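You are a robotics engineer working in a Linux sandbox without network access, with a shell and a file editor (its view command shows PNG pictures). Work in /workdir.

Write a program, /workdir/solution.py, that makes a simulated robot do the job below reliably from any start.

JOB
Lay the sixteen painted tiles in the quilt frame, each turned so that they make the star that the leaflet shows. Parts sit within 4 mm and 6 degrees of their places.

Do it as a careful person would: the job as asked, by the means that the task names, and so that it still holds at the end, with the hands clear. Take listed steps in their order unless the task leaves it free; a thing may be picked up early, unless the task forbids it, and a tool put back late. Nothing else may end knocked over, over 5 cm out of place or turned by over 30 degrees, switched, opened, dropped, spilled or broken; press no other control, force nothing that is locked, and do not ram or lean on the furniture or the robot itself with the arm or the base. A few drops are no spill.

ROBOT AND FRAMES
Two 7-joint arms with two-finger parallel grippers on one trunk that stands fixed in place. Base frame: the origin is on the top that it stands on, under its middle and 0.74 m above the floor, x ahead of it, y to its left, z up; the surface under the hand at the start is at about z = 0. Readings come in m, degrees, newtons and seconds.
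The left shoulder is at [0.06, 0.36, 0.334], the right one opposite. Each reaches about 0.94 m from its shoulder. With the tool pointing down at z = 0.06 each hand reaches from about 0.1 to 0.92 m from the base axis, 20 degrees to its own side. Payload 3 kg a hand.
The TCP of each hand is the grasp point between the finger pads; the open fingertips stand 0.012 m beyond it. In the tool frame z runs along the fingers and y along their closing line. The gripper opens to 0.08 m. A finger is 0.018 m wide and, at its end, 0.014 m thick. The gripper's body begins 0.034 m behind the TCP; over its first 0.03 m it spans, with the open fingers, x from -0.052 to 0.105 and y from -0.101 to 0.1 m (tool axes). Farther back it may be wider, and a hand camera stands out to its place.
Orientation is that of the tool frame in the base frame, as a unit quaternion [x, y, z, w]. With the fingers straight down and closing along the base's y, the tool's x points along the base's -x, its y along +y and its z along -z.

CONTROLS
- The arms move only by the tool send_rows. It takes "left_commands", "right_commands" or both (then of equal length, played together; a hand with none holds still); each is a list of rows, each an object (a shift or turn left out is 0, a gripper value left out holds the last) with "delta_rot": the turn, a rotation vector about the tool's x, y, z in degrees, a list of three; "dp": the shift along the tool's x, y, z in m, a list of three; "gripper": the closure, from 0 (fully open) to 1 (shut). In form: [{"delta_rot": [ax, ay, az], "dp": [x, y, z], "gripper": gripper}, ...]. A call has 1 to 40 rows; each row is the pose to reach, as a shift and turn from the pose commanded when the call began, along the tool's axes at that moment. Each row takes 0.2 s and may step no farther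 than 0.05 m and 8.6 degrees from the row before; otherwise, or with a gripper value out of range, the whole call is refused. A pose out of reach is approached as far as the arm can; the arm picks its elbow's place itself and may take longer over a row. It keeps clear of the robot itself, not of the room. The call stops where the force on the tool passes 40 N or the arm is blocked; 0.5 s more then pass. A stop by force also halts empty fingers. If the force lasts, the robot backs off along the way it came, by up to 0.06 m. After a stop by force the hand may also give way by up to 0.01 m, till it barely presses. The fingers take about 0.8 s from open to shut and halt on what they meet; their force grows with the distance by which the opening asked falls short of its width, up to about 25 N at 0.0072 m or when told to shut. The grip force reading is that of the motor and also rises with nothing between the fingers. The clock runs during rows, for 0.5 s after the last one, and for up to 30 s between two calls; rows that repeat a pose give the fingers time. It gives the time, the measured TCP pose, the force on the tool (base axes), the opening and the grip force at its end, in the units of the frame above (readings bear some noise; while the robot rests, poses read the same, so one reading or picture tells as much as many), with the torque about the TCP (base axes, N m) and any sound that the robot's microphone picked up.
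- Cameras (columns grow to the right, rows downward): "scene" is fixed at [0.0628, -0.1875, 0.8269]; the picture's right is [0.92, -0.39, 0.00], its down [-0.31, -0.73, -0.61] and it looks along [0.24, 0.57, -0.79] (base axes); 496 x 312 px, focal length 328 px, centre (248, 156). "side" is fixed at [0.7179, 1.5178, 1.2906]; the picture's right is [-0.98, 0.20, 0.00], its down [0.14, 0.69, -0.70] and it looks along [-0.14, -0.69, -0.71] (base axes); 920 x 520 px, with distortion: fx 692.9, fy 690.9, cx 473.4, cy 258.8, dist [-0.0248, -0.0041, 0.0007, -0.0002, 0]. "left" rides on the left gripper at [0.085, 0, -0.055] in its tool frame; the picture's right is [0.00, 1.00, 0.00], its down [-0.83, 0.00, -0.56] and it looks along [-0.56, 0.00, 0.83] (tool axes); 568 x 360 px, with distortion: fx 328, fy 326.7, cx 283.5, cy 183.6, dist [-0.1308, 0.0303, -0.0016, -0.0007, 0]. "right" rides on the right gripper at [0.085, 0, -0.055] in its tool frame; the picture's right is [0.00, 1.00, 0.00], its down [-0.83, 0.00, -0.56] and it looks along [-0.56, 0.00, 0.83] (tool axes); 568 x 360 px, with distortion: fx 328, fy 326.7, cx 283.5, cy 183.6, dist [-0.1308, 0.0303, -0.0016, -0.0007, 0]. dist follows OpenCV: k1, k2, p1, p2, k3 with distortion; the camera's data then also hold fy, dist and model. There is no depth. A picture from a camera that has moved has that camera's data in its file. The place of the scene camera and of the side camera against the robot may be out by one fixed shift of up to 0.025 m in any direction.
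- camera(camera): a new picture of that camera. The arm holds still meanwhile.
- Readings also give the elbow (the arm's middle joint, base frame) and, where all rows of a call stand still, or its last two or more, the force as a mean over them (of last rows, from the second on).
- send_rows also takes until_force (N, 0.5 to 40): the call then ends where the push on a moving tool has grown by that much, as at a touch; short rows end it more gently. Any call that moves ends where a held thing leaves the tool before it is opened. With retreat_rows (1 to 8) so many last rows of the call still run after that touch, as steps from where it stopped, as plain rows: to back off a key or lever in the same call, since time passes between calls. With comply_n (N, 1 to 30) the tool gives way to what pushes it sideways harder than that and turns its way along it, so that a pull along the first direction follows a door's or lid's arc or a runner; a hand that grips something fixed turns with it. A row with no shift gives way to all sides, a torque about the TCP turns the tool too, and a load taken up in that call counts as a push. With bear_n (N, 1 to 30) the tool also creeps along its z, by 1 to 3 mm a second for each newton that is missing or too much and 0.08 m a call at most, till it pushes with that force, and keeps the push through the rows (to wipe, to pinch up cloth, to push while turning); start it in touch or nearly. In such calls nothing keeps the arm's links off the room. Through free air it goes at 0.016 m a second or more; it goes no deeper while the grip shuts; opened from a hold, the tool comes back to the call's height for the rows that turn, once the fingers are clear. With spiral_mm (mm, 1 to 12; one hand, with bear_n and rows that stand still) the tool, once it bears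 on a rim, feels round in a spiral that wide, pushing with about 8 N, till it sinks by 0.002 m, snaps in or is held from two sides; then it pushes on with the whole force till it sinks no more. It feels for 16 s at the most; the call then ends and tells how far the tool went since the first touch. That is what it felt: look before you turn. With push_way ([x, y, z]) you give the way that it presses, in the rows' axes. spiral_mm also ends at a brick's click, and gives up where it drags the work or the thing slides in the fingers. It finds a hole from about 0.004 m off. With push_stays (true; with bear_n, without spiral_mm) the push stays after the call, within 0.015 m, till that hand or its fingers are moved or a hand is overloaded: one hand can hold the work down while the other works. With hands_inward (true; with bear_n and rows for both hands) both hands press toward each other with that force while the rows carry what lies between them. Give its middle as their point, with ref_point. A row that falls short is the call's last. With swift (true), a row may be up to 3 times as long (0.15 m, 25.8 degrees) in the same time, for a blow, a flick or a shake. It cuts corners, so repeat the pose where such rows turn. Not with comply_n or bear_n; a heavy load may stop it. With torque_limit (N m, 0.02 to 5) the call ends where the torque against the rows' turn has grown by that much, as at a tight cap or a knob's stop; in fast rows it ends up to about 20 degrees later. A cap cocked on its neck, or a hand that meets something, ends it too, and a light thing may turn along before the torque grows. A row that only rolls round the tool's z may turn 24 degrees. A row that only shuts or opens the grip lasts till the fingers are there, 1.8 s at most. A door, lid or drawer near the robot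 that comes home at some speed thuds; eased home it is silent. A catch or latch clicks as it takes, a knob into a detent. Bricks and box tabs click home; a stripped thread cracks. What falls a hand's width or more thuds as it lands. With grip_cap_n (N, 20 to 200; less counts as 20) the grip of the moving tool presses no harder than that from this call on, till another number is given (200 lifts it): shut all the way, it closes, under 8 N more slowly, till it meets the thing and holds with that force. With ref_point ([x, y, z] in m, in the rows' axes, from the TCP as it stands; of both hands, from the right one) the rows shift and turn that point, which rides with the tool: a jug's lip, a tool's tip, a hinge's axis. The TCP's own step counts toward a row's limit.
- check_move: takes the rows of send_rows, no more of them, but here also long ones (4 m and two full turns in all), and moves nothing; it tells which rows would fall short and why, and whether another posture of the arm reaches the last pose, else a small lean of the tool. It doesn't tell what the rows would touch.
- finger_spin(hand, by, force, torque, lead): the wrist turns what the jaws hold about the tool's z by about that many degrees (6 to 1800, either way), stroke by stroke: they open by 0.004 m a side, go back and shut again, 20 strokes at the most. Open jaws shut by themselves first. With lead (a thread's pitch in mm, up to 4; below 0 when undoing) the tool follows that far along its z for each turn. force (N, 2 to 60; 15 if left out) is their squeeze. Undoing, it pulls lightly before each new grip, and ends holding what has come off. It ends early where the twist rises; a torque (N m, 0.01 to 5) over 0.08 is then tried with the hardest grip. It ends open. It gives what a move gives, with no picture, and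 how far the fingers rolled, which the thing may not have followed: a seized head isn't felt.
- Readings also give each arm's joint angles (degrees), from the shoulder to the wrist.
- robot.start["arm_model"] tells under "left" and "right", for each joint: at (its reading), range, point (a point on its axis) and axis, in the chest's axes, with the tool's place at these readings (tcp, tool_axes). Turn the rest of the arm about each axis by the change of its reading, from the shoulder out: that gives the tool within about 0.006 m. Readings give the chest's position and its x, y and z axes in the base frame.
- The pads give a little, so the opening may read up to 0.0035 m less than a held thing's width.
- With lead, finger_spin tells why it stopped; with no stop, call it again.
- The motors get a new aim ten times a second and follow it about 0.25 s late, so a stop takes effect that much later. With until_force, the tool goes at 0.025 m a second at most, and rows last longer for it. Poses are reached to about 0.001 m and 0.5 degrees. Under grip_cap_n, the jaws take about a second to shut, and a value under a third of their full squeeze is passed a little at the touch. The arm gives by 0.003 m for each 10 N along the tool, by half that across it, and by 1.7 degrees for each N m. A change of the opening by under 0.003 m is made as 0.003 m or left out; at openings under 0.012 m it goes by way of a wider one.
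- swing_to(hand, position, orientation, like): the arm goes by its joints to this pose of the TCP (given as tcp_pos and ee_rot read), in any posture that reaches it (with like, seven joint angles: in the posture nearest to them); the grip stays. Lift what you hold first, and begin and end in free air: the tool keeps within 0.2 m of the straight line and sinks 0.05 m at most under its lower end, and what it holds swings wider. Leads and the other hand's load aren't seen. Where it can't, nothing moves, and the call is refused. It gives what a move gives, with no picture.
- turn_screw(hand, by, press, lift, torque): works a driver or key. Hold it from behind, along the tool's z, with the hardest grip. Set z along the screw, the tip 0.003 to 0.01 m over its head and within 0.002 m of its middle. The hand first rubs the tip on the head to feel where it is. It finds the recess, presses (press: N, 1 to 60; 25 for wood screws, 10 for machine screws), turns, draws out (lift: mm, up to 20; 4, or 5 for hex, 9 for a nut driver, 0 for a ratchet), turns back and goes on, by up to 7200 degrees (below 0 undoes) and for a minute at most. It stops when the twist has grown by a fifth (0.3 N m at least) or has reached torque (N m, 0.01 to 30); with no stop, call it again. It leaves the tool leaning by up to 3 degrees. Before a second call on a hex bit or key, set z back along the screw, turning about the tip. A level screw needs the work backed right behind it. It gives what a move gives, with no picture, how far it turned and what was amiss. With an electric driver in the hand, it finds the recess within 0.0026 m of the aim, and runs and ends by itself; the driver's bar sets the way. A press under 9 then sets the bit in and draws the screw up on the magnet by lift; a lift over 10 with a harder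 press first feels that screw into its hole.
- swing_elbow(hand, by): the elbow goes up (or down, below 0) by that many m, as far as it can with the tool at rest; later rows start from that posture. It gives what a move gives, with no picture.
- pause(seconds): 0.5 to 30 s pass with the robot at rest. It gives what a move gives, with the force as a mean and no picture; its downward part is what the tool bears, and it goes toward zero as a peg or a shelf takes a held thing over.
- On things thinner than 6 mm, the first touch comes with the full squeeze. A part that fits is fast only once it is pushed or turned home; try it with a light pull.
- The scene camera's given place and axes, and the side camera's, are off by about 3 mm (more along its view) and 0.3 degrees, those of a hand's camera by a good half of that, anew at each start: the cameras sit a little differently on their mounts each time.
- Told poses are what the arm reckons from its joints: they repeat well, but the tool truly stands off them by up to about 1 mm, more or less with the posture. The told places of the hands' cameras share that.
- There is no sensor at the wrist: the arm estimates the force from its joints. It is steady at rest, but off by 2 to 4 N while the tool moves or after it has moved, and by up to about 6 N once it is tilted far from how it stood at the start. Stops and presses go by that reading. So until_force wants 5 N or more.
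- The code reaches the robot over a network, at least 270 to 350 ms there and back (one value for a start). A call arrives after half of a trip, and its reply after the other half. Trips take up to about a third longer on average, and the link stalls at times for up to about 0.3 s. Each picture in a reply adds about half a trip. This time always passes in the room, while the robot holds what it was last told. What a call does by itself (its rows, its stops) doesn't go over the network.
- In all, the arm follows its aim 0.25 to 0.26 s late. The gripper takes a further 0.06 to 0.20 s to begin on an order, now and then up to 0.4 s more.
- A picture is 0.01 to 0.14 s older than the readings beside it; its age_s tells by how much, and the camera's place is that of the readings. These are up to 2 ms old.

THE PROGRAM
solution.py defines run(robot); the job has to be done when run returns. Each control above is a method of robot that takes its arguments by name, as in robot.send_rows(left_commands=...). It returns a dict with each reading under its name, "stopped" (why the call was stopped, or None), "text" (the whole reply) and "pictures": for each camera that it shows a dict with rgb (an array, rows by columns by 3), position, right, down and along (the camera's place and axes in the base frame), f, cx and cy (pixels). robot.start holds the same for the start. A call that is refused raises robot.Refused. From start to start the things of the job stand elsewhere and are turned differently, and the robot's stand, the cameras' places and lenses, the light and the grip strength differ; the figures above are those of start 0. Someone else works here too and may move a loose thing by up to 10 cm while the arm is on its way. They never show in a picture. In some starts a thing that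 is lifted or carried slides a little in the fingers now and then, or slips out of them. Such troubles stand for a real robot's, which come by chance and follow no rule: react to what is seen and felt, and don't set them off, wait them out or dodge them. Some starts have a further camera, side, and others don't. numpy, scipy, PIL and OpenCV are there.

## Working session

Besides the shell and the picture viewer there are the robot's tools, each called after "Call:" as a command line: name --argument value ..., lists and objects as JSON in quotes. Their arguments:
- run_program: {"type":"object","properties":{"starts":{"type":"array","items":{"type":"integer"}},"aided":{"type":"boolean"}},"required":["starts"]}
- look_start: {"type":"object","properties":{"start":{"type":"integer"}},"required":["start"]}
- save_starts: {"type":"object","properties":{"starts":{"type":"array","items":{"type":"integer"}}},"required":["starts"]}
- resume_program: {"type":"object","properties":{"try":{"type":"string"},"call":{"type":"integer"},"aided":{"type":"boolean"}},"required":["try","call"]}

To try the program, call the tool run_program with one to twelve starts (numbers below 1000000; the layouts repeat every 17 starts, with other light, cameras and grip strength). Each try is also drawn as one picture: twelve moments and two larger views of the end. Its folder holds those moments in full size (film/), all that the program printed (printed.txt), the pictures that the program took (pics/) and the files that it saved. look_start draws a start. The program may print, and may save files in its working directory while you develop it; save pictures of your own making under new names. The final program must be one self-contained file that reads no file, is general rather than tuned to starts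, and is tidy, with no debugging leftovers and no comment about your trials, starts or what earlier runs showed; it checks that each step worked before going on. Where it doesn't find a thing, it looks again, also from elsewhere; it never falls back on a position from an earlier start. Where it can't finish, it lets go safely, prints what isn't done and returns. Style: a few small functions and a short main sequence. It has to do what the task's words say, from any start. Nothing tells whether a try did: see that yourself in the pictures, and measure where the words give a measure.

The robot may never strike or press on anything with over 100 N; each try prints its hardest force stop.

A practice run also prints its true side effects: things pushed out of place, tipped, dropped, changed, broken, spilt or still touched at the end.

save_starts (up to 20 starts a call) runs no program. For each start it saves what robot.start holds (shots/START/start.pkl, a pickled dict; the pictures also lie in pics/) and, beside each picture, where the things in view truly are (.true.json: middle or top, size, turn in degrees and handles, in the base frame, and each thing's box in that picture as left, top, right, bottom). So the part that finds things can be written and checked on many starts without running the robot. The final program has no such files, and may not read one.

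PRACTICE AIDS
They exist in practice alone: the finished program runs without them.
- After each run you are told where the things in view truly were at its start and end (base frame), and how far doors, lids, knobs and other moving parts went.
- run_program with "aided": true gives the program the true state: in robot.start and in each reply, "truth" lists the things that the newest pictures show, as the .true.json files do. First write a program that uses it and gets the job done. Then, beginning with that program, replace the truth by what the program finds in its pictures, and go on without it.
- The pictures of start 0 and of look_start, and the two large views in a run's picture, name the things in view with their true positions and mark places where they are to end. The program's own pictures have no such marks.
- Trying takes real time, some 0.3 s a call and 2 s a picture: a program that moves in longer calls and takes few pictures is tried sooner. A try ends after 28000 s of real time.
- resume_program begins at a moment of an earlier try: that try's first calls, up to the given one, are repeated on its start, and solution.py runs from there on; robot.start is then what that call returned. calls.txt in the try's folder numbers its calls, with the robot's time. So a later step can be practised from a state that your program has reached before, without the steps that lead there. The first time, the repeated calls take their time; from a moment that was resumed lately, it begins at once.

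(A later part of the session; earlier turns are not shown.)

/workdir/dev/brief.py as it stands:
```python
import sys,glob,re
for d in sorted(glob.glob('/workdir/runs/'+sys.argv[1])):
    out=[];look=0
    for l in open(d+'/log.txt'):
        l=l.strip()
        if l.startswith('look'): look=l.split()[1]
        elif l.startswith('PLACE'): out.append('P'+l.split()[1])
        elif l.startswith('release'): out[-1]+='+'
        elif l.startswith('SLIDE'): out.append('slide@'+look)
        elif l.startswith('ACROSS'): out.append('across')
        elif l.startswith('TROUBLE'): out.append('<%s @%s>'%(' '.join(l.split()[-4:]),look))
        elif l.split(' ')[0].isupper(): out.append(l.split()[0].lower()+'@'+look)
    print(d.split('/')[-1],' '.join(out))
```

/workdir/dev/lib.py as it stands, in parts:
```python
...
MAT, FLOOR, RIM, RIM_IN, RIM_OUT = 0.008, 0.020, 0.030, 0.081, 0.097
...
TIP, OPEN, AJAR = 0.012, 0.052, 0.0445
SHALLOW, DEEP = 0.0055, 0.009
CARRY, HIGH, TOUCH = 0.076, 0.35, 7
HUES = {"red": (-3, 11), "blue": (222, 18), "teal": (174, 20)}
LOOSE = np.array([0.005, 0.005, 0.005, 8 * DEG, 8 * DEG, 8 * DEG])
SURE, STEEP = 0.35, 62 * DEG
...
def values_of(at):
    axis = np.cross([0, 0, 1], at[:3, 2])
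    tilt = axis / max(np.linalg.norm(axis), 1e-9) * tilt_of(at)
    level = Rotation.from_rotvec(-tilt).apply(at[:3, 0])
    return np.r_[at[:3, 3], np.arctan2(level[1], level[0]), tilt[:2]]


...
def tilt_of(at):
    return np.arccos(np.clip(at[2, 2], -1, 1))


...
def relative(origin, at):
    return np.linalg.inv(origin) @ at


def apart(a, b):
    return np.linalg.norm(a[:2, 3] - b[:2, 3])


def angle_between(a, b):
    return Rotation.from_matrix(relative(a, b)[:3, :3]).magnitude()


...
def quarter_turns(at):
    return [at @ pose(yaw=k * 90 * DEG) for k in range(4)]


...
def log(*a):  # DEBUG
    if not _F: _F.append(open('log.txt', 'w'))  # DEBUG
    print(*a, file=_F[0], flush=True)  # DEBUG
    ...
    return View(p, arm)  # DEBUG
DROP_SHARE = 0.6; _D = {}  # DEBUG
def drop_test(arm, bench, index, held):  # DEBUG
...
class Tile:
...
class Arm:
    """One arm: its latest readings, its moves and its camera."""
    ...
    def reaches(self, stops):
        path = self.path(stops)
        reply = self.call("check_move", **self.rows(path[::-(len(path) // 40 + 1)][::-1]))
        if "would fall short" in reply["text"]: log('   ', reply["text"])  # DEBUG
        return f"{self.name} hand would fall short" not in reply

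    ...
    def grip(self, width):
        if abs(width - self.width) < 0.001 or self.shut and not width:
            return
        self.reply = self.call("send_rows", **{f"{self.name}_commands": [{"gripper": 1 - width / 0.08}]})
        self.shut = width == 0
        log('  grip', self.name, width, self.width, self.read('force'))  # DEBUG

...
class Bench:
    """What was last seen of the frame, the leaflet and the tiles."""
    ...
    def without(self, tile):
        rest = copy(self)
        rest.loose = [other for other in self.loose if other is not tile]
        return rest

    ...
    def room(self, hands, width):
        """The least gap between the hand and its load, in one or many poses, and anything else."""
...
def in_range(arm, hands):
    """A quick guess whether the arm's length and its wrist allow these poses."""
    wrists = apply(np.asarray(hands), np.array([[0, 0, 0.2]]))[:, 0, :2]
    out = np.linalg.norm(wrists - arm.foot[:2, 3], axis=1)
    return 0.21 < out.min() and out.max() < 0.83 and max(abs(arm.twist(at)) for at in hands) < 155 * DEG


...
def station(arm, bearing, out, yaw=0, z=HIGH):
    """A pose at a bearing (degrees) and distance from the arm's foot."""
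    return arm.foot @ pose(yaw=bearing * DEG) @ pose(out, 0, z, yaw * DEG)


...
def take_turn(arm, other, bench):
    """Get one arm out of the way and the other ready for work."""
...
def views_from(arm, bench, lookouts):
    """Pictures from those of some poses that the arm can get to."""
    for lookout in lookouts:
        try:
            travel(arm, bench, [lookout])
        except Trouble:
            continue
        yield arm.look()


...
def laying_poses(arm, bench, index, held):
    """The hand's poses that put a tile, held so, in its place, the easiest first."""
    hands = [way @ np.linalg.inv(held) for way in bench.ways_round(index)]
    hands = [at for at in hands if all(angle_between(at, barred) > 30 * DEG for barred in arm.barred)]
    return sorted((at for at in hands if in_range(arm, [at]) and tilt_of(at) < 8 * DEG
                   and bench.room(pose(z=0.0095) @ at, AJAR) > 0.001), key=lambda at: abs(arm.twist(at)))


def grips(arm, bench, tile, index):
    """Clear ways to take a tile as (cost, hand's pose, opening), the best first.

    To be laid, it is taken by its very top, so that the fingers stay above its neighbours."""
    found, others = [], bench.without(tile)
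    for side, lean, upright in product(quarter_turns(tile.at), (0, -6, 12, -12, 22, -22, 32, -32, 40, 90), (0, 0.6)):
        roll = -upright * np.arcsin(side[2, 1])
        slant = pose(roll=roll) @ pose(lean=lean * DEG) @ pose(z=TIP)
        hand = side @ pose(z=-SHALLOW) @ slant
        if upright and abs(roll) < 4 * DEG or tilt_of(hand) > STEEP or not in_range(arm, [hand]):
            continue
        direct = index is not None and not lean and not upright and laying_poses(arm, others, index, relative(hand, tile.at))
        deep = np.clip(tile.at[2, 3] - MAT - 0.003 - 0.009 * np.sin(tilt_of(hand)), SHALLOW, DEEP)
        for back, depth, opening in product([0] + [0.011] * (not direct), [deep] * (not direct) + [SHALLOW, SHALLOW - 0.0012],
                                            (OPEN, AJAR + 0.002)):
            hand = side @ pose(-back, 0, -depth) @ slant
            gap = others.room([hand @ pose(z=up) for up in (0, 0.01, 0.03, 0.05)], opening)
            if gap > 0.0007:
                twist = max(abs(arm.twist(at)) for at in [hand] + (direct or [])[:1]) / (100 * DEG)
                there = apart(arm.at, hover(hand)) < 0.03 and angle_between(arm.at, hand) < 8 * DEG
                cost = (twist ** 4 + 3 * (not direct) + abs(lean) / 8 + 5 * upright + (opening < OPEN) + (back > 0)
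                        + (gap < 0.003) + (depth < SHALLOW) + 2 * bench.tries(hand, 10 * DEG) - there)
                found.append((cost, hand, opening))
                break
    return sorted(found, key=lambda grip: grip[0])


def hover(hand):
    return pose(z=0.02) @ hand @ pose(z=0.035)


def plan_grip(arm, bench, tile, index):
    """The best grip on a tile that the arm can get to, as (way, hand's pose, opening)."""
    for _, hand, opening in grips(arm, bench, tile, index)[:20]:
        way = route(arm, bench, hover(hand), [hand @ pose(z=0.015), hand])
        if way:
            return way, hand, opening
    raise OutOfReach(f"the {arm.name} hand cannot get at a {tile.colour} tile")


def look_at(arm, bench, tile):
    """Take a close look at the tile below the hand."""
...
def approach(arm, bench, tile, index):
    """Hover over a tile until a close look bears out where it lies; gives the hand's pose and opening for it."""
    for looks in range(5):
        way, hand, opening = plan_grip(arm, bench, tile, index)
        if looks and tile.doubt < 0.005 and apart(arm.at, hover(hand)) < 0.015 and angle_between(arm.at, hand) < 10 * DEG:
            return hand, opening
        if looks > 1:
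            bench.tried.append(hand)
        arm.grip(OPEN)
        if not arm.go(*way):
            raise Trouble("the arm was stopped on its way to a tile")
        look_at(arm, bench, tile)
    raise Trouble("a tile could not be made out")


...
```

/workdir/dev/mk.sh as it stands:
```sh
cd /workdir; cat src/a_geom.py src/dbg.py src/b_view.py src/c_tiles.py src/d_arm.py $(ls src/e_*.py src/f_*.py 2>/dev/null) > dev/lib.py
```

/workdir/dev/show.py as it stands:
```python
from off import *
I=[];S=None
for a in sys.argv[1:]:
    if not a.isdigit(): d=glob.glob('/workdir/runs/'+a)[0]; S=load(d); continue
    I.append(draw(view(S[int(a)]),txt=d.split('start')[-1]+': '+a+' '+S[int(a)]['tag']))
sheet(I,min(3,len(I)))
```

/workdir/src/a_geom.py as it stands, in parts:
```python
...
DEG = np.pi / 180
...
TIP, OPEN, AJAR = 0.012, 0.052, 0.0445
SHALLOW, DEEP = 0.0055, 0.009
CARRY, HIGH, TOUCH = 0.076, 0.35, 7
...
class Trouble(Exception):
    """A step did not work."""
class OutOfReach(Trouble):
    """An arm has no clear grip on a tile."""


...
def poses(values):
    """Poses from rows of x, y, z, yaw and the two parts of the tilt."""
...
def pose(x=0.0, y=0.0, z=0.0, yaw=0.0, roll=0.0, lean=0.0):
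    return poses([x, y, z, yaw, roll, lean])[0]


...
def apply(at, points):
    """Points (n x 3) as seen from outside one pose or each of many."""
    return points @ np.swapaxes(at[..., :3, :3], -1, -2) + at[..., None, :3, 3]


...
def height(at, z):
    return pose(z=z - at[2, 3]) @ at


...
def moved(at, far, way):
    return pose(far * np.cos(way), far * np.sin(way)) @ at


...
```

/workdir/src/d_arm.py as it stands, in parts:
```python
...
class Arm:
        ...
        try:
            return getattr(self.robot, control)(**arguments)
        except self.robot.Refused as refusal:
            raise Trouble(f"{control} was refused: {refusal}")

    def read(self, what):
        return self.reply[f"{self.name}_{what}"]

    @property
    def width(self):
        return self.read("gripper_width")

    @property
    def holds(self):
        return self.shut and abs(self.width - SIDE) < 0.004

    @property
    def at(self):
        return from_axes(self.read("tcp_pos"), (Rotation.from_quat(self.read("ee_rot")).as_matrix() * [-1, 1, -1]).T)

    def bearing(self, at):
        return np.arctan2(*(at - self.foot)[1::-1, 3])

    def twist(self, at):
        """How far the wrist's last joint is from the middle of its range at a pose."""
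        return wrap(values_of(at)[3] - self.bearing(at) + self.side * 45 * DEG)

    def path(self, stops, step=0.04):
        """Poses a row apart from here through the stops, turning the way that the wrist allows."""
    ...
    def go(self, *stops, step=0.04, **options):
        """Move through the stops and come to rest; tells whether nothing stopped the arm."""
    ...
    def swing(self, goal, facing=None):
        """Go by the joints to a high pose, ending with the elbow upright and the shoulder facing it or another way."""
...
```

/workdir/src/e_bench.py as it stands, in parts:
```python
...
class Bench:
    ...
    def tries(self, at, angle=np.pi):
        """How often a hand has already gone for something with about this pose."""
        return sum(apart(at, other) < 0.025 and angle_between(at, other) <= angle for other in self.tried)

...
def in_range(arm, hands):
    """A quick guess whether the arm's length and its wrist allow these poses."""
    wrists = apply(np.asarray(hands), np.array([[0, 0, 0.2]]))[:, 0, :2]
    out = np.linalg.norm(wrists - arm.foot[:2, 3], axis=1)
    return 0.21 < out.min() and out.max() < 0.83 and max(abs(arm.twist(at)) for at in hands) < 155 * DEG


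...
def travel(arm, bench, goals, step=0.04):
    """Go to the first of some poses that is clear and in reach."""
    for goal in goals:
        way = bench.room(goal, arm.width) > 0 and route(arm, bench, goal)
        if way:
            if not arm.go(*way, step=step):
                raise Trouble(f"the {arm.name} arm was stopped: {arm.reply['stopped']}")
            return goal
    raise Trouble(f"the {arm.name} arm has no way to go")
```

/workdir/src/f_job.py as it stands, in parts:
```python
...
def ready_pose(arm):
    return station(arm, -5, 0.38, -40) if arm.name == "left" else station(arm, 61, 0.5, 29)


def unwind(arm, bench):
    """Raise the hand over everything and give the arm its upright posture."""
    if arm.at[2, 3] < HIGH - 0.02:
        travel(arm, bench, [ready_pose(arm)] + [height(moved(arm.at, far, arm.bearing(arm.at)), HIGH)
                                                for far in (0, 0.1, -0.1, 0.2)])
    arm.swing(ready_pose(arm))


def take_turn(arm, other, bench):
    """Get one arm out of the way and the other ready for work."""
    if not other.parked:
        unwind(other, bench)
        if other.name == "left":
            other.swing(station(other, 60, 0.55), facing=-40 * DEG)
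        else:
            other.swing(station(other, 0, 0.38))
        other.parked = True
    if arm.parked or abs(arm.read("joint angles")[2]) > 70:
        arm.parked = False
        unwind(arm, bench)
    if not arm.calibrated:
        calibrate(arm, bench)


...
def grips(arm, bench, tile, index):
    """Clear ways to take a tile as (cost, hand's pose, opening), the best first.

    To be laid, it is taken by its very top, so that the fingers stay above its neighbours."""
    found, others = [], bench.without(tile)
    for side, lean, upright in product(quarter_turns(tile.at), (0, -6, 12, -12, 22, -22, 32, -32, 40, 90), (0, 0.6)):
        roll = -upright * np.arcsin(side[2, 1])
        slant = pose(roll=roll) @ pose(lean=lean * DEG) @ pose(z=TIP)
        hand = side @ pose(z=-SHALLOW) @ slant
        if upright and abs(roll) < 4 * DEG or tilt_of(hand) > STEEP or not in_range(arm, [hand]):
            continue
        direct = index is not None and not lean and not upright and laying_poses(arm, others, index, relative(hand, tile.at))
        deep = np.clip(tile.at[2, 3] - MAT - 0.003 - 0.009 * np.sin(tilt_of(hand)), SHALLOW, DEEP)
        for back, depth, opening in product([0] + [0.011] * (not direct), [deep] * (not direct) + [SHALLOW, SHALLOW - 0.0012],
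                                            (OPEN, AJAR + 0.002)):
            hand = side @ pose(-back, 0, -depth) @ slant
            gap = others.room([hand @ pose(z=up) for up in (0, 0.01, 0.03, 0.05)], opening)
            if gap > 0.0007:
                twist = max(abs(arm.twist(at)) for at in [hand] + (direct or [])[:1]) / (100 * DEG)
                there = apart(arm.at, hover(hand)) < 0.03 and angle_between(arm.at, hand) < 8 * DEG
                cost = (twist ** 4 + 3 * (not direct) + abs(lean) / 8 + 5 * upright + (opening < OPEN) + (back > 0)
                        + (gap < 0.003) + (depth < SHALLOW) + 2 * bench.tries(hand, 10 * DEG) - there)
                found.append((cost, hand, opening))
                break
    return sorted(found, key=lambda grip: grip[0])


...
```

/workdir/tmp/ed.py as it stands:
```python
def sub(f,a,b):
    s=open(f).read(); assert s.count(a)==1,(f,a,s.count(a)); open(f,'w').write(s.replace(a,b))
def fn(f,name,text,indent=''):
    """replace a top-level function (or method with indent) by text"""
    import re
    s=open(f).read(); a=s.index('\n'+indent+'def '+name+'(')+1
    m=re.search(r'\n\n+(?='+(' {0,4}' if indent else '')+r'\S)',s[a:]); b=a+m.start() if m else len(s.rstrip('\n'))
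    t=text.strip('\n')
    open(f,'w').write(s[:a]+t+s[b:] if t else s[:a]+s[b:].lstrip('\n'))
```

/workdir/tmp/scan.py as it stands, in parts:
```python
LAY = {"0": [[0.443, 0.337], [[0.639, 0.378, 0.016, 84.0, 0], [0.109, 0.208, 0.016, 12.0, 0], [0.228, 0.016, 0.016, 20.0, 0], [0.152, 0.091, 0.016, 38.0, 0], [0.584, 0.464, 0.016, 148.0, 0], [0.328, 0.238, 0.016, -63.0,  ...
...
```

```bash
cd /workdir; python3 - <<'E'
import sys; sys.path.insert(0,'tmp')
from ed import *
f='src/f_job.py'
fn(f,'unwind','''
def unwind(arm, bench):
    """Raise the hand over everything and give the arm its upright posture."""
    if arm.at[2, 3] < HIGH - 0.02:
        aloft = [height(moved(arm.at, far, arm.bearing(arm.at)), HIGH) @ pose(yaw=yaw * DEG)
                 for yaw in (0, 45, -45) for far in (0, 0.1, -0.1, 0.2)]
        try:
            travel(arm, bench, [ready_pose(arm)] + aloft)
        except OutOfReach:
            arm.go(aloft[0], step=0.02)
    arm.swing(ready_pose(arm))
''')
sub(f,'if arm.parked or abs(arm.read("joint angles")[2]) > 70:','if arm.parked or arm.contorted:')
sub('src/d_arm.py','''    @property
    def at(self):''','''    @property
    def contorted(self):
        joints = self.read("joint angles")
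        return abs(joints[2]) > 70 or joints[5] < 10

    @property
    def at(self):''')
sub('src/d_arm.py','''    def twist(self, at):''','''    def stretch(self, at):
        """How far the wrist stands out from the arm's foot at one or many poses."""
        return np.linalg.norm(at[..., :2, 3] + 0.2 * at[..., :2, 2] - self.foot[:2, 3], axis=-1)

    def twist(self, at):''')
sub('src/e_bench.py','''    wrists = apply(np.asarray(hands), np.array([[0, 0, 0.2]]))[:, 0, :2]
    out = np.linalg.norm(wrists - arm.foot[:2, 3], axis=1)
''','''    out = arm.stretch(np.asarray(hands))
''')
sub('src/e_bench.py','raise Trouble(f"the {arm.name} arm has no way to go")','raise OutOfReach(f"the {arm.name} arm has no way to go")')
sub('src/a_geom.py','"""An arm has no clear grip on a tile."""','"""An arm has no clear way to where it is wanted."""')
sub(f,'''        for back, depth, opening in product([0] + [0.011] * (not direct), [deep] * (not direct) + [SHALLOW, SHALLOW - 0.0012],
                                            (OPEN, AJAR + 0.002)):
            hand = side @ pose(-back, 0, -depth) @ slant
''','''        shifts = [0] if direct else [0.011, 0] if lean == 40 else [0, -0.011]
        depths = [deep] * (not direct) + [SHALLOW, SHALLOW - 0.0012]
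        for shift, depth, opening in product(shifts, depths, (OPEN, AJAR + 0.002)):
            hand = side @ pose(shift, 0, -depth) @ slant
''')
sub(f,'''(opening < OPEN) + (back > 0)
                        + (gap < 0.003) + (depth < SHALLOW) + 2 * bench.tries(hand, 10 * DEG) - there)''','''(opening < OPEN) + (shift < 0)
                        + (gap < 0.003) + (depth < SHALLOW) + 80 * max(0, 0.275 - arm.stretch(hand))
                        + 2 * bench.tries(hand, 10 * DEG) - there)''')
E
grep -n "suppress(OutOfReach)" -B6 -A6 src/f_job.py
```

```text
427-        return settle(layer, bench, tile, index)
428-    log('PLACE', index, tile.colour, fmt(tile.at), 'r %.3f' % apart(tile.at, left.foot), layer.name, len(left.barred))  # DEBUG
429-    for arm, other in ((layer, helper), (helper, layer)):
430-        if grips(arm, bench, tile, None):
431-            if arm is right: log('RIGHT')  # DEBUG
432-            take_turn(arm, other, bench)
433:            with suppress(OutOfReach):
434-                return bring(arm, bench, tile, index, layer)
435-    bench.tried.append(tile.at)
436-    take_turn(left, right, bench)
437-    pull_out(left, bench, tile)
438-
439-
```

```bash
cd /workdir; python3 - <<'E'
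import sys; sys.path.insert(0,'tmp')
from ed import *
sub('src/e_bench.py','raise OutOfReach(f"the {arm.name} arm has no way to go")','raise Trouble(f"the {arm.name} arm has no way to go")')
sub('src/a_geom.py','"""An arm has no clear way to where it is wanted."""','"""An arm has no clear grip on a tile."""')
sub('src/f_job.py','''        except OutOfReach:
            arm.go(aloft''','''        except Trouble:
            arm.go(aloft''')
sub('src/dbg.py','DROP_SHARE = 0.6','DROP_SHARE = 0.0')
E
sh dev/mk.sh; cp dev/lib.py solution.py; python3 -c "import solution"
```

```text
(no output)
```

Call:
run_program --starts '[24,28,33,30]' --aided true

```text
start 24: the program ran to its end; ended at 1278 s after 707 calls; force stops 0; side effects: none; picture: runs/019_start24/film.png
truly, at the start (base frame, m): quilt tile middle [0.602, 0.426, 0.016], turned 149.0 degrees; quilt tile middle [0.245, 0.541, 0.008], turned -139.0 degrees; quilt tile middle [0.321, 0.07, 0.015], turned -30.0 degrees; quilt tile middle [0.267, 0.115, 0.016], turned -129.0 degrees; quilt tile middle [0.51, 0.463, 0.016], turned -99.0 degrees; quilt tile middle [0.281, 0.229, 0.016], turned -30.0 degrees; quilt tile middle [0.534, 0.736, 0.013], turned -147.0 degrees; quilt tile middle [0.659, 0.682, 0.013], turned -173.0 degrees; quilt tile middle [0.176, 0.422, 0.008], turned -29.0 degrees; quilt tile middle [0.728, 0.54, 0.016], turned -3.0 degrees; quilt tile middle [0.207, 0.189, 0.016], turned 46.0 degrees; quilt tile middle [0.427, 0.625, 0.013], turned -159.0 degrees; quilt tile middle [0.344, 0.132, 0.016], turned 57.0 degrees; quilt tile middle [0.605, 0.639, 0.016], turned 72.0 degrees; quilt tile middle [0.493, 0.559, 0.016], turned -48.0 degrees; quilt tile middle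 [0.183, 0.268, 0.016], turned -53.0 degrees
truly, at the end (base frame, m): quilt tile middle [0.491, 0.373, 0.028], turned 135.0 degrees; quilt tile middle [0.377, 0.43, 0.028], turned -45.0 degrees; quilt tile middle [0.377, 0.316, 0.028], turned -45.0 degrees; quilt tile middle [0.405, 0.459, 0.028], turned -45.0 degrees; quilt tile middle [0.463, 0.344, 0.028], turned 45.0 degrees; quilt tile middle [0.407, 0.401, 0.028], turned 135.0 degrees; quilt tile middle [0.407, 0.344, 0.028], turned -46.0 degrees; quilt tile middle [0.349, 0.345, 0.028], turned 45.0 degrees; quilt tile middle [0.348, 0.402, 0.028], turned -135.0 degrees; quilt tile middle [0.435, 0.373, 0.028], turned 45.0 degrees; quilt tile middle [0.378, 0.374, 0.028], turned -135.0 degrees; quilt tile middle [0.434, 0.315, 0.028], turned 134.0 degrees; quilt tile middle [0.405, 0.287, 0.028], turned 45.0 degrees; quilt tile middle [0.435, 0.43, 0.028], turned 135.0 degrees; quilt tile middle [0.464, 0.401, 0.028], turned -135.0 degrees; quilt tile middle [0.321, 0.373, 0.028], turned -44.0 degrees
The star is laid.

start 28: the program ran to its end; ended at 1442 s after 1022 calls; force stops 2, the hardest at 56 N; side effects: none; picture: runs/019_start28/film.png
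truly, at the start (base frame, m): quilt tile middle [0.544, 0.325, 0.016], turned 135.0 degrees; quilt tile middle [0.239, 0.435, 0.008], turned -138.0 degrees; quilt tile middle [0.141, -0.048, 0.015], turned 75.0 degrees; quilt tile middle [0.144, 0.049, 0.016], turned 159.0 degrees; quilt tile middle [0.497, 0.387, 0.016], turned 96.0 degrees; quilt tile middle [0.284, 0.093, 0.016], turned -137.0 degrees; quilt tile middle [0.513, 0.584, 0.016], turned 158.0 degrees; quilt tile middle [0.658, 0.35, 0.016], turned 91.0 degrees; quilt tile middle [0.129, 0.204, 0.016], turned -147.0 degrees; quilt tile middle [0.68, 0.432, 0.016], turned -67.0 degrees; quilt tile middle [0.235, -0.016, 0.016], turned -80.0 degrees; quilt tile middle [0.374, 0.478, 0.016], turned -116.0 degrees; quilt tile middle [0.52, 0.224, 0.016], turned 135.0 degrees; quilt tile middle [0.57, 0.503, 0.016], turned 68.0 degrees; quilt tile middle [0.478, 0.481, 0.016], turned 162.0 degrees; quilt tile middle [0.161, 0.267, 0.016], turned 107.0 degrees
truly, at the end (base frame, m): quilt tile middle [0.456, 0.267, 0.028], turned 135.0 degrees; quilt tile middle [0.342, 0.325, 0.028], turned -45.0 degrees; quilt tile middle [0.314, 0.237, 0.028], turned 45.0 degrees; quilt tile middle [0.37, 0.353, 0.028], turned -135.0 degrees; quilt tile middle [0.428, 0.238, 0.028], turned 45.0 degrees; quilt tile middle [0.371, 0.238, 0.028], turned -45.0 degrees; quilt tile middle [0.4, 0.267, 0.028], turned 45.0 degrees; quilt tile middle [0.399, 0.324, 0.028], turned 135.0 degrees; quilt tile middle [0.314, 0.295, 0.028], turned -135.0 degrees; quilt tile middle [0.371, 0.294, 0.028], turned 135.0 degrees; quilt tile middle [0.343, 0.266, 0.028], turned -135.0 degrees; quilt tile middle [0.4, 0.21, 0.028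], turned 135.0 degrees; quilt tile middle [0.371, 0.181, 0.028], turned 135.0 degrees; quilt tile middle [0.342, 0.209, 0.028], turned -45.0 degrees; quilt tile middle [0.428, 0.295, 0.028], turned -135.0 degrees; quilt tile middle [0.285, 0.265, 0.028], turned 135.0 degrees
The star is laid.

start 33: the program ran to its end; ended at 1210 s after 682 calls; force stops 0; side effects: none; picture: runs/019_start33/film.png
truly, at the start (base frame, m): quilt tile middle [0.58, 0.29, 0.016], turned 135.0 degrees; quilt tile middle [0.319, 0.344, 0.016], turned -161.0 degrees; quilt tile middle [0.153, -0.023, 0.016], turned 2.0 degrees; quilt tile middle [0.233, 0.059, 0.016], turned -41.0 degrees; quilt tile middle [0.523, 0.33, 0.016], turned 180.0 degrees; quilt tile middle [0.286, 0.105, 0.016], turned -63.0 degrees; quilt tile middle [0.607, 0.53, 0.016], turned -90.0 degrees; quilt tile middle [0.635, 0.345, 0.016], turned 41.0 degrees; quilt tile middle [0.044, 0.16, 0.008], turned 122.0 degrees; quilt tile middle [0.673, 0.424, 0.016], turned -154.0 degrees; quilt tile middle [0.293, -0.084, 0.016], turned 159.0 degrees; quilt tile middle [0.466, 0.501, 0.016], turned 6.0 degrees; quilt tile middle [0.378, 0.021, 0.016], turned 33.0 degrees; quilt tile middle [0.704, 0.363, 0.016], turned 109.0 degrees; quilt tile middle [0.508, 0.558, 0.014], turned 43.0 degrees; quilt tile middle [0.196, 0.2, 0.016], turned 170.0 degrees
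truly, at the end (base frame, m): quilt tile middle [0.491, 0.232, 0.028], turned 135.0 degrees; quilt tile middle [0.377, 0.289, 0.028], turned -45.0 degrees; quilt tile middle [0.433, 0.288, 0.028], turned 135.0 degrees; quilt tile middle [0.405, 0.318, 0.028], turned 45.0 degrees; quilt tile middle [0.463, 0.203, 0.028], turned 45.0 degrees; quilt tile middle [0.433, 0.23, 0.028], turned 45.0 degrees; quilt tile middle [0.405, 0.202, 0.028], turned -45.0 degrees; quilt tile middle [0.462, 0.259, 0.028], turned -135.0 degrees; quilt tile middle [0.349, 0.261, 0.028], turned -135.0 degrees; quilt tile middle [0.405, 0.259, 0.028], turned 135.0 degrees; quilt tile middle [0.377, 0.23, 0.028], turned -134.0 degrees; quilt tile middle [0.377, 0.173, 0.028], turned -45.0 degrees; quilt tile middle [0.406, 0.146, 0.028], turned 45.0 degrees; quilt tile middle [0.435, 0.174, 0.028], turned 135.0 degrees; quilt tile middle [0.349, 0.201, 0.028], turned 45.0 degrees; quilt tile middle [0.32, 0.23, 0.028], turned -135.0 degrees
The star is laid.

start 30: the program ran to its end; ended at 1217 s after 708 calls; force stops 0; side effects: none; picture: runs/019_start30/film.png
truly, at the start (base frame, m): quilt tile middle [0.617, 0.281, 0.016], turned -53.0 degrees; quilt tile middle [0.247, 0.31, 0.013], turned 152.0 degrees; quilt tile middle [0.291, 0.001, 0.016], turned 130.0 degrees; quilt tile middle [0.245, -0.075, 0.016], turned 143.0 degrees; quilt tile middle [0.523, 0.318, 0.016], turned -97.0 degrees; quilt tile middle [0.271, 0.131, 0.016], turned -141.0 degrees; quilt tile middle [0.43, 0.434, 0.016], turned -96.0 degrees; quilt tile middle [0.722, 0.4, 0.016], turned -95.0 degrees; quilt tile middle [0.112, 0.144, 0.016], turned 112.0 degrees; quilt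 tile middle [0.716, 0.486, 0.012], turned 128.0 degrees; quilt tile middle [0.205, 0.027, 0.016], turned 150.0 degrees; quilt tile middle [0.582, 0.524, 0.016], turned 134.0 degrees; quilt tile middle [0.312, 0.074, 0.016], turned 49.0 degrees; quilt tile middle [0.569, 0.417, 0.016], turned -81.0 degrees; quilt tile middle [0.275, 0.54, 0.008], turned -124.0 degrees; quilt tile middle [0.147, 0.21, 0.013], turned -166.0 degrees
truly, at the end (base frame, m): quilt tile middle [0.405, 0.145, 0.028], turned -45.0 degrees; quilt tile middle [0.349, 0.259, 0.028], turned -135.0 degrees; quilt tile middle [0.462, 0.202, 0.028], turned 45.0 degrees; quilt tile middle [0.404, 0.316, 0.028], turned -135.0 degrees; quilt tile middle [0.434, 0.174, 0.028], turned 135.0 degrees; quilt tile middle [0.433, 0.231, 0.028], turned 45.0 degrees; quilt tile middle [0.405, 0.202, 0.028], turned -45.0 degrees; quilt tile middle [0.434, 0.287, 0.028], turned 135.0 degrees; quilt tile middle [0.376, 0.288, 0.028], turned -45.0 degrees; quilt tile middle [0.405, 0.259, 0.028], turned 135.0 degrees; quilt tile middle [0.377, 0.23, 0.028], turned -135.0 degrees; quilt tile middle [0.377, 0.173, 0.028], turned -45.0 degrees; quilt tile middle [0.49, 0.231, 0.028], turned 135.0 degrees; quilt tile middle [0.462, 0.259, 0.028], turned -135.0 degrees; quilt tile middle [0.349, 0.202, 0.028], turned 45.0 degrees; quilt tile middle [0.319, 0.231, 0.028], turned -46.0 degrees
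The star is laid.
```

```bash
cd /workdir; python3 dev/brief.py '019*'; cat runs/019*/printed.txt
```

```text
019_start24 P0+ P1+ P2+ P3+ P4+ P5+ P6 <now the measured one @38> P6+ P7+ P8+ P9+ P10 P10+ P11+ P12+ P13 <now the measured one @65> P13 P13+ P14 P14+ P15 P15+
019_start28 P0+ P1+ P2+ P3+ P4+ P5+ P6+ P7+ P8+ P9 <now the measured one @44> settle@47 <no way to go @47> settle@50 P10+ P11 P11+ P12+ P13 P13+ P14 P14+ P15 right@78 pull@79 P15 right@87+
019_start30 P0+ P1+ P2+ P3+ P4+ P5+ P6+ P7+ P8+ P9+ P10+ P11 <now the measured one @47> P11 <did not come up @51> settle@54 P12 <slid in the fingers @57> P12+ P13 P13+ P14 P14+ P15 P15 <now the measured one @76> P15+
019_start33 P0+ P1+ P2+ P3+ P4 <slid in the fingers @27> P4+ P5+ P6+ P7+ P8+ P9+ P10+ P11+ P12 <did not come up @55> P12+ P13+ P14 right@64 P14+ P15 P15 right@76+
The star is laid.
The star is laid.
The star is laid.
The star is laid.
```

```bash
cd /workdir; python3 dev/seg.py '019*t28' 74 86 q | cut -c1-150 | head -60; cd dev; python3 show.py '019*t28' 74 79 80 81 82 47
```

```text
== 019_start28
look 74 views_from<calibrate
look 75 views_from<calibrate
look 76 views_from<calibrate
look 77 views_from<calibrate
mount [-0.1826 -0.3363  0.4358 -0.2118 -0.1982  0.0746  0.0495 -0.154   0.1091  0.4516] 128 [0.1255 0.2393]
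look 78 views_from<frame_views
note 0 shown 1 loose 15 laid
PLACE 15 teal (161.6 267.7 21.4 | 18.1 1.1 -0.1) r 0.137 right 4
RIGHT
 short x12 the arm would meet the robot's body
look 79 look_at<approach
note 1 shown 1 loose 15 laid
tile teal (160.4 271.3 23.5 | 17.6 0.0 0.1) 0.0031
 short x32 the arm would meet the robot's body
 short x16 the arm would meet the robot's body
PULL teal (160.4 271.3 23.5 | 17.6 0.0 0.1)
 short x28 the arm would meet the robot's body
look 80 look_at<pull_out
note 1 shown 1 loose 15 laid
tile teal (161.2 267.0 22.8 | 17.8 -0.7 -1.6) 0.0039
 short x28 the arm would meet the robot's body
go l 163 256 34.8|-83 40 5 e[-0.7 -0.4 4.2] STOP the force on the tool passed its limit
go l 180 239 37.5|-83 40 5 e[-10.1 10.6 1.8] STOP the force on the tool passed its limit
look 81 look_at<pull_out
note 1 shown 1 loose 15 laid
tile teal (161.7 266.4 23.1 | 18.3 0.2 -1.1) 0.0039
 short x24 joint 2, 4 at its end (1 is at the shoulder)
go l 167 257 35.1|-63 36 18 e[0.1 -0.0 3.9] STOP the force on the tool changed by as mu
look 82 look_at<pull_out
note 1 shown 1 loose 15 laid
tile teal (161.0 263.2 22.6 | 22.1 -0.3 -1.1) 0.0039
 short x24 joint 1, 4 at its end (1 is at the shoulder)
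go l 169 256 34.6|-44 28 29 e[-0.2 0.6 4.3] STOP the force on the tool changed by as mu
look 83 look_at<pull_out
note 1 shown 1 loose 15 laid
tile teal (165.2 255.9 22.7 | 26.5 -0.3 -1.1) 0.0037
 short x24 the arm would meet the robot's body
go l 173 248 34.7|-45 28 28 e[-0.1 -0.2 4.2] STOP the force on the tool changed by as mu
look 84 look_at<pull_out
note 1 shown 1 loose 15 laid
tile teal (168.1 249.7 22.3 | 33.0 -2.0 0.6) 0.0035
 short x24 the arm would meet the robot's body
go l 176 242 34.2|-46 29 28 e[0.4 0.7 4.8] STOP the force on the tool changed by as mu
look 85 look_at<pull_out
note 1 shown 1 loose 15 laid
tile teal (172.3 241.8 22.5 | 40.1 -0.5 -0.2) 0.0031
 short x48 the arm would meet the robot's body
look 86 views_from<frame_views
note 0 shown 1 loose 15 laid
 short x12 joint 4 at its end (1 is at the shoulder)
```

View /workdir/tmp/a.png

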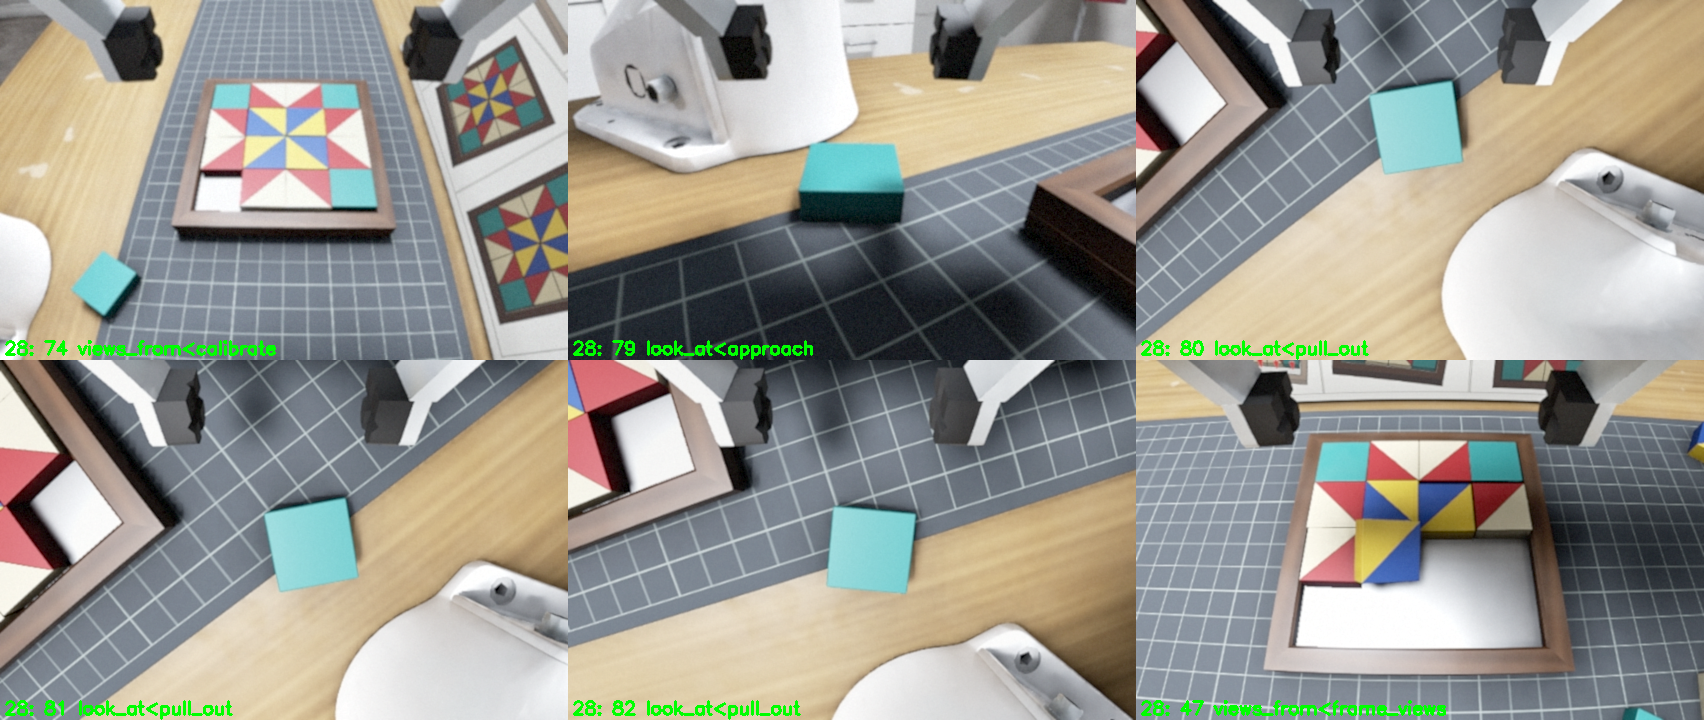

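```bash
cd /workdir; cp -r src tmp/src_v5; python3 - <<'E'
import sys; sys.path.insert(0,'tmp')
from ed import *
f='src/f_job.py'
fn(f,'grips','''
def grips(arm, bench, tile, index):
    """Clear ways to take a tile as (cost, hand's pose, opening), the best first.

    To be laid, it is taken squarely and by its very top, so that the fingers stay above its neighbours."""
    found, others = [], bench.without(tile)
    for side, lean, upright, off_centre in product(quarter_turns(tile.at), LEANS, (0, 0.6), (0, 0.012)):
        roll, shift = -upright * np.arcsin(side[2, 1]), off_centre if lean > 0 else -off_centre
        slant = pose(shift, roll=roll) @ pose(lean=lean * DEG) @ pose(z=TIP)
        hand = side @ pose(z=-SHALLOW) @ slant
        if upright and abs(roll) < 4 * DEG or tilt_of(hand) > STEEP or not in_range(arm, [hand]):
            continue
        square = index is not None and not (lean or upright or off_centre)
        direct = laying_poses(arm, others, index, relative(hand, tile.at)) if square else []
        deep = np.clip(tile.at[2, 3] - MAT - 0.003 - 0.009 * np.sin(tilt_of(hand)), SHALLOW, DEEP)
        least = SHALLOW - 0.0012 - 0.0033 * (35 < lean < 50)
        for depth, opening in product([deep] * (not direct) + [SHALLOW, least], (OPEN, AJAR + 0.002)):
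            hand = side @ pose(z=-depth) @ slant
            gap = others.room([hand @ pose(z=up) for up in (0, 0.01, 0.03, 0.05)], opening)
            if gap > 0.0007:
                cramped = sum([bool(off_centre), opening < OPEN, depth < SHALLOW, gap < 0.003])
                cost = strain(arm, hand, *direct[:1]) + 3 * (not direct) + abs(lean) / 8 + 5 * upright + cramped
                found.append((cost + 2 * bench.tries(hand, 10 * DEG) - hovers(arm, hand, 0.03), hand, opening))
                break
    return sorted(found, key=lambda grip: grip[0])
''')
sub(f,'''def hover(hand):
    return pose(z=0.02) @ hand @ pose(z=0.035)


''','')
sub(f,'''def grips(arm''','''def hover(hand):
    return pose(z=0.02) @ hand @ pose(z=0.035)


def hovers(arm, hand, within):
    return apart(arm.at, hover(hand)) < within and angle_between(arm.at, hand) < 10 * DEG


def strain(arm, *hands):
    """How near some poses bring the wrist, and the first of them the elbow, to the ends of their ranges."""
    return (max(abs(arm.twist(at)) for at in hands) / (100 * DEG)) ** 4 + 80 * max(0, 0.275 - arm.stretch(hands[0]))


def grips(arm''')
sub(f,'if looks and tile.doubt < 0.005 and apart(arm.at, hover(hand)) < 0.015 and angle_between(arm.at, hand) < 10 * DEG:','if looks and tile.doubt < 0.005 and hovers(arm, hand, 0.015):')
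sub(f,'grips(arm, bench, tile, index)[:20]','grips(arm, bench, tile, index)[:36]')
sub('src/a_geom.py','SHALLOW, DEEP = 0.0055, 0.009\n','SHALLOW, DEEP = 0.0055, 0.009\nLEANS = (0, -6, 12, -12, 22, -22, 32, -32, 40, 46, 90)\n')
E
sh dev/mk.sh
(head -1 tmp/scan.py; cat <<'E'

def fake(L, left, right):
    F, T = LAY[str(L)]; frame = pose(*F, RIM, -45 * DEG)
    b = Bench(frame, frame @ pose(.176, 0, -RIM), [left.foot, right.foot, pose()])
    for x, y, z, yaw, tilt in T:
        s = np.sign(relative(frame, pose(x, y))[0, 3]); at = pose(x, y, z, yaw * DEG, *(s * tilt * DEG * frame[:2, 1])) @ pose(z=.008)
        b.loose.append(Tile('teal', at, .003))
    return b

def scan(arm, left, right):
    for L in range(17):
        b = fake(L, left, right)
        for t in b.loose:
            r = apart(t.at, left.foot)
            if r > .215: continue
            res = []; n = 0; G = grips(arm, b, t, None)
            for c, hand, o in G[:24]:
                n += 1
                if arm.reaches([hover(hand), hand @ pose(z=.015), hand]):
                    tip = relative(t.at, hand @ pose(z=-TIP))[:3, 3]
                    res.append('#%d %d/%d%s' % (n, values_of(hand)[3] / DEG, round(np.arcsin(relative(hand, t.at)[0, 2]) / -DEG), 'o' * int(np.hypot(*tip[:2]) > .005)))
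                if len(res) >= 3: break
            log('T', arm.name[0], L, '%.2f,%.2f r%.3f t%d' % (*t.at[:2, 3], r, tilt_of(t.at) / DEG), len(G), ' '.join(res))

def run(robot):
    left, right = Arm(robot, "left"), Arm(robot, "right")
    left.calibrated = right.calibrated = True
    for arm in (left, right): arm.go(height(arm.at, HIGH))
    right.parked = right.go(station(right, 0, 0.38))
    left.go(ready_pose(left)); left.go(pose(.38, .27, .175, -45 * DEG)); left.grip(OPEN)
    scan(left, left, right)
    take_turn(right, left, fake(11, left, right))
    scan(right, left, right)
E
) > tmp/scan3.py; cat dev/lib.py tmp/scan3.py > solution.py
```

```text
(no output)
```

Call:
run_program --starts '[11]' --aided true

```text
start 11: the program ran to its end; ended at 165 s after 368 calls; force stops 0; side effects: none; picture: runs/020_start11/film.png
truly, at the start (base frame, m): quilt tile middle [0.544, 0.325, 0.016], turned 135.0 degrees; quilt tile middle [0.239, 0.435, 0.008], turned -138.0 degrees; quilt tile middle [0.14, -0.048, 0.015], turned 75.0 degrees; quilt tile middle [0.144, 0.05, 0.016], turned 159.0 degrees; quilt tile middle [0.497, 0.387, 0.016], turned 96.0 degrees; quilt tile middle [0.283, 0.093, 0.016], turned -137.0 degrees; quilt tile middle [0.513, 0.584, 0.016], turned 158.0 degrees; quilt tile middle [0.658, 0.35, 0.016], turned 91.0 degrees; quilt tile middle [0.129, 0.204, 0.016], turned -147.0 degrees; quilt tile middle [0.68, 0.432, 0.016], turned -67.0 degrees; quilt tile middle [0.235, -0.016, 0.016], turned -80.0 degrees; quilt tile middle [0.374, 0.478, 0.016], turned -116.0 degrees; quilt tile middle [0.52, 0.224, 0.016], turned 135.0 degrees; quilt tile middle [0.57, 0.504, 0.016], turned 68.0 degrees; quilt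 tile middle [0.478, 0.481, 0.016], turned 162.0 degrees; quilt tile middle [0.161, 0.267, 0.016], turned 107.0 degrees
truly, at the end (base frame, m): quilt tile middle [0.544, 0.325, 0.016], turned 135.0 degrees; quilt tile middle [0.239, 0.435, 0.008], turned -138.0 degrees; quilt tile middle [0.14, -0.048, 0.015], turned 75.0 degrees; quilt tile middle [0.144, 0.05, 0.016], turned 159.0 degrees; quilt tile middle [0.497, 0.387, 0.016], turned 96.0 degrees; quilt tile middle [0.283, 0.093, 0.016], turned -137.0 degrees; quilt tile middle [0.513, 0.584, 0.016], turned 158.0 degrees; quilt tile middle [0.658, 0.35, 0.016], turned 91.0 degrees; quilt tile middle [0.129, 0.204, 0.016], turned -147.0 degrees; quilt tile middle [0.68, 0.432, 0.016], turned -67.0 degrees; quilt tile middle [0.235, -0.016, 0.016], turned -80.0 degrees; quilt tile middle [0.374, 0.478, 0.016], turned -116.0 degrees; quilt tile middle [0.52, 0.224, 0.016], turned 135.0 degrees; quilt tile middle [0.57, 0.504, 0.016], turned 68.0 degrees; quilt tile middle [0.478, 0.481, 0.016], turned 162.0 degrees; quilt tile middle [0.161, 0.267, 0.016], turned 107.0 degrees
```

```bash
cd /workdir; cp dev/lib.py solution.py; grep '^T' runs/020*/log.txt
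```

```text
T l 0 0.11,0.21 r0.160 t0 11 #3 -78/32o #4 -78/32 #5 -78/40o
T l 1 0.21,0.22 r0.207 t0 29 #1 -42/12 #2 -42/12o #3 -42/22
T l 1 0.25,0.39 r0.194 t0 26 #1 20/22 #2 20/22o #3 20/32
T l 1 0.13,0.17 r0.207 t0 33 #1 -67/22 #3 -68/12o #4 -67/22o
T l 2 0.22,0.27 r0.181 t15 14 #1 -48/46 #2 -48/40 #3 -48/40o
T l 2 0.24,0.38 r0.178 t0 19 #1 7/32 #2 7/22 #3 7/22o
T l 3 0.18,0.24 r0.176 t15 13 #1 -60/46 #2 -60/40 #3 -60/40o
T l 3 0.06,0.19 r0.166 t0 8 
T l 4 0.09,0.17 r0.195 t0 9 #1 -54/22 #2 -54/22o #5 -54/32
T l 4 0.16,0.22 r0.170 t10 27 #1 -80/40 #2 -80/40o #4 -80/46
T l 5 0.11,0.16 r0.206 t15 21 #4 0/46 #5 0/46o #12 2/46
T l 5 0.22,0.25 r0.193 t0 29 #1 -53/22 #2 -53/22o #3 -53/32
T l 6 0.27,0.33 r0.215 t14 31 #1 -35/32 #3 -35/32o #4 -35/22o
T l 6 0.10,0.15 r0.213 t17 11 
T l 6 0.24,0.27 r0.200 t0 24 #1 -45/22 #2 -45/22o #4 -45/12o
T l 7 0.18,0.42 r0.132 t0 13 #2 60/40o #3 60/46 #6 60/46o
T l 7 0.18,0.27 r0.154 t0 12 #4 -53/32o
T l 8 0.19,0.28 r0.156 t0 13 #1 -41/32 #2 -41/32o
T l 9 0.15,0.21 r0.176 t14 12 #1 -53/40 #2 -53/40o #4 -53/32o
T l 9 0.27,0.32 r0.214 t15 31 #1 18/32 #2 20/22o #3 20/22
T l 9 0.22,0.27 r0.184 t19 12 #1 -56/40 #2 -56/46o #3 -56/40o
T l 10 0.20,0.23 r0.192 t0 19 #1 -80/22 #2 -80/22o #3 9/32
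T l 10 0.26,0.39 r0.205 t0 19 #1 30/22 #2 30/22o #3 30/12
T l 10 0.12,0.18 r0.195 t15 16 #1 -27/40 #2 -27/40o #3 -28/46o
T l 11 0.24,0.43 r0.194 t0 24 #1 42/22 #2 42/22o #3 42/32
T l 11 0.13,0.20 r0.171 t0 14 #1 -57/32 #3 -57/22o #4 -57/32o
T l 11 0.16,0.27 r0.137 t0 7 #2 -73/40o
T l 12 0.26,0.40 r0.201 t0 26 #1 50/22 #2 -39/32 #3 -39/22
T l 12 0.17,0.22 r0.177 t19 10 #1 -48/46 #2 -48/40 #3 -48/40o
T l 13 0.25,0.31 r0.192 t11 21 #1 -28/32 #2 -28/32o #5 -29/40
T l 13 0.15,0.21 r0.172 t10 20 #1 -73/40o #2 -74/32o #6 -73/46o
T l 14 0.20,0.26 r0.176 t16 12 #1 -38/40o #2 -38/40 #4 -38/32o
T l 14 0.11,0.18 r0.191 t13 13 #1 -50/40 #2 -50/32 #3 -50/32o
T l 15 0.14,0.20 r0.176 t10 11 #1 -18/46 #2 -18/46o #3 -17/40
T l 16 0.04,0.16 r0.201 t0 3 
T l 16 0.20,0.20 r0.210 t0 22 #1 -100/22 #2 -100/22o #3 -100/32
T r 0 0.11,0.21 r0.160 t0 49 #1 101/0 #3 101/-6 #4 101/0o
T r 1 0.21,0.22 r0.207 t0 40 #1 138/0 #3 138/-6 #4 138/0o
T r 1 0.25,0.39 r0.194 t0 25 #2 -159/0 #6 -159/-6 #7 -159/0o
T r 1 0.13,0.17 r0.207 t0 38 #1 112/0 #2 -158/0 #3 112/-6
T r 2 0.22,0.27 r0.181 t15 34 #1 131/-6 #2 131/-12 #3 131/-6o
T r 2 0.24,0.38 r0.178 t0 27 #2 -172/0 #4 -172/-6 #6 -172/0o
T r 3 0.18,0.24 r0.176 t15 32 #2 118/-12 #3 118/-6o #4 118/-12o
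T r 3 0.06,0.19 r0.166 t0 42 #4 88/-6 #6 88/0o #10 88/-12
T r 4 0.09,0.17 r0.195 t0 23 #1 126/0 #2 -144/0 #3 126/-6
T r 4 0.16,0.22 r0.170 t10 63 #1 97/-6 #2 97/-12 #4 97/-6o
T r 5 0.11,0.16 r0.206 t15 89 #3 94/-6 #7 95/-12 #10 94/-6o
T r 5 0.22,0.25 r0.193 t0 39 #1 126/0 #3 126/-6 #5 126/0o
T r 6 0.27,0.33 r0.215 t14 72 #1 145/0 #2 54/0 #3 144/-6
T r 6 0.10,0.15 r0.213 t17 62 #2 115/-6 #5 115/-12 #6 115/-6o
T r 6 0.24,0.27 r0.200 t0 37 #1 135/0 #3 135/-6 #4 135/0o
T r 7 0.18,0.42 r0.132 t0 11 #9 -29/40o #11 -29/46o
T r 7 0.18,0.27 r0.154 t0 15 #2 126/-6 #3 126/0o #4 126/-12
T r 8 0.19,0.28 r0.156 t0 16 #2 139/-6 #3 139/0o #4 139/-12
T r 9 0.15,0.21 r0.176 t14 46 #1 126/-6 #3 126/-12 #4 126/-6o
T r 9 0.27,0.32 r0.214 t15 48 #2 113/-6 #3 113/0o #4 -157/-6
T r 9 0.22,0.27 r0.184 t19 32 #1 122/-12 #2 122/-12o #3 122/-22
T r 10 0.20,0.23 r0.192 t0 34 #1 100/0 #2 -170/0 #3 100/-6
T r 10 0.26,0.39 r0.205 t0 22 #1 121/0 #2 30/0 #3 -149/0
T r 10 0.12,0.18 r0.195 t15 42 #4 153/-12 #5 153/-6o #7 153/-12o
T r 11 0.24,0.43 r0.194 t0 12 #8 132/-6o
T r 11 0.13,0.20 r0.171 t0 32 #1 123/0 #3 123/-6 #5 123/0o
T r 11 0.16,0.27 r0.137 t0 16 #6 106/-22 #9 107/-12o #12 106/-22o
T r 12 0.26,0.40 r0.201 t0 26 #1 140/0 #2 51/0 #3 140/-6
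T r 12 0.17,0.22 r0.177 t19 40 #2 131/-12 #3 131/-6o #4 131/-12o
T r 13 0.25,0.31 r0.192 t11 74 #1 152/0 #3 151/-6 #4 152/0o
T r 13 0.15,0.21 r0.172 t10 45 #2 104/-6 #4 104/-12 #5 104/-6o
T r 14 0.20,0.26 r0.176 t16 47 #1 141/-6 #2 141/-12 #3 141/-6o
T r 14 0.11,0.18 r0.191 t13 44 #1 129/-6 #4 129/-12 #6 129/-6o
T r 15 0.14,0.20 r0.176 t10 42 #2 74/-6 #4 75/-12 #6 74/-6o
T r 16 0.04,0.16 r0.201 t0 31 #1 121/0 #2 -148/0 #3 121/-6
T r 16 0.20,0.20 r0.210 t0 57 #1 80/0 #2 170/0 #3 80/-6
```

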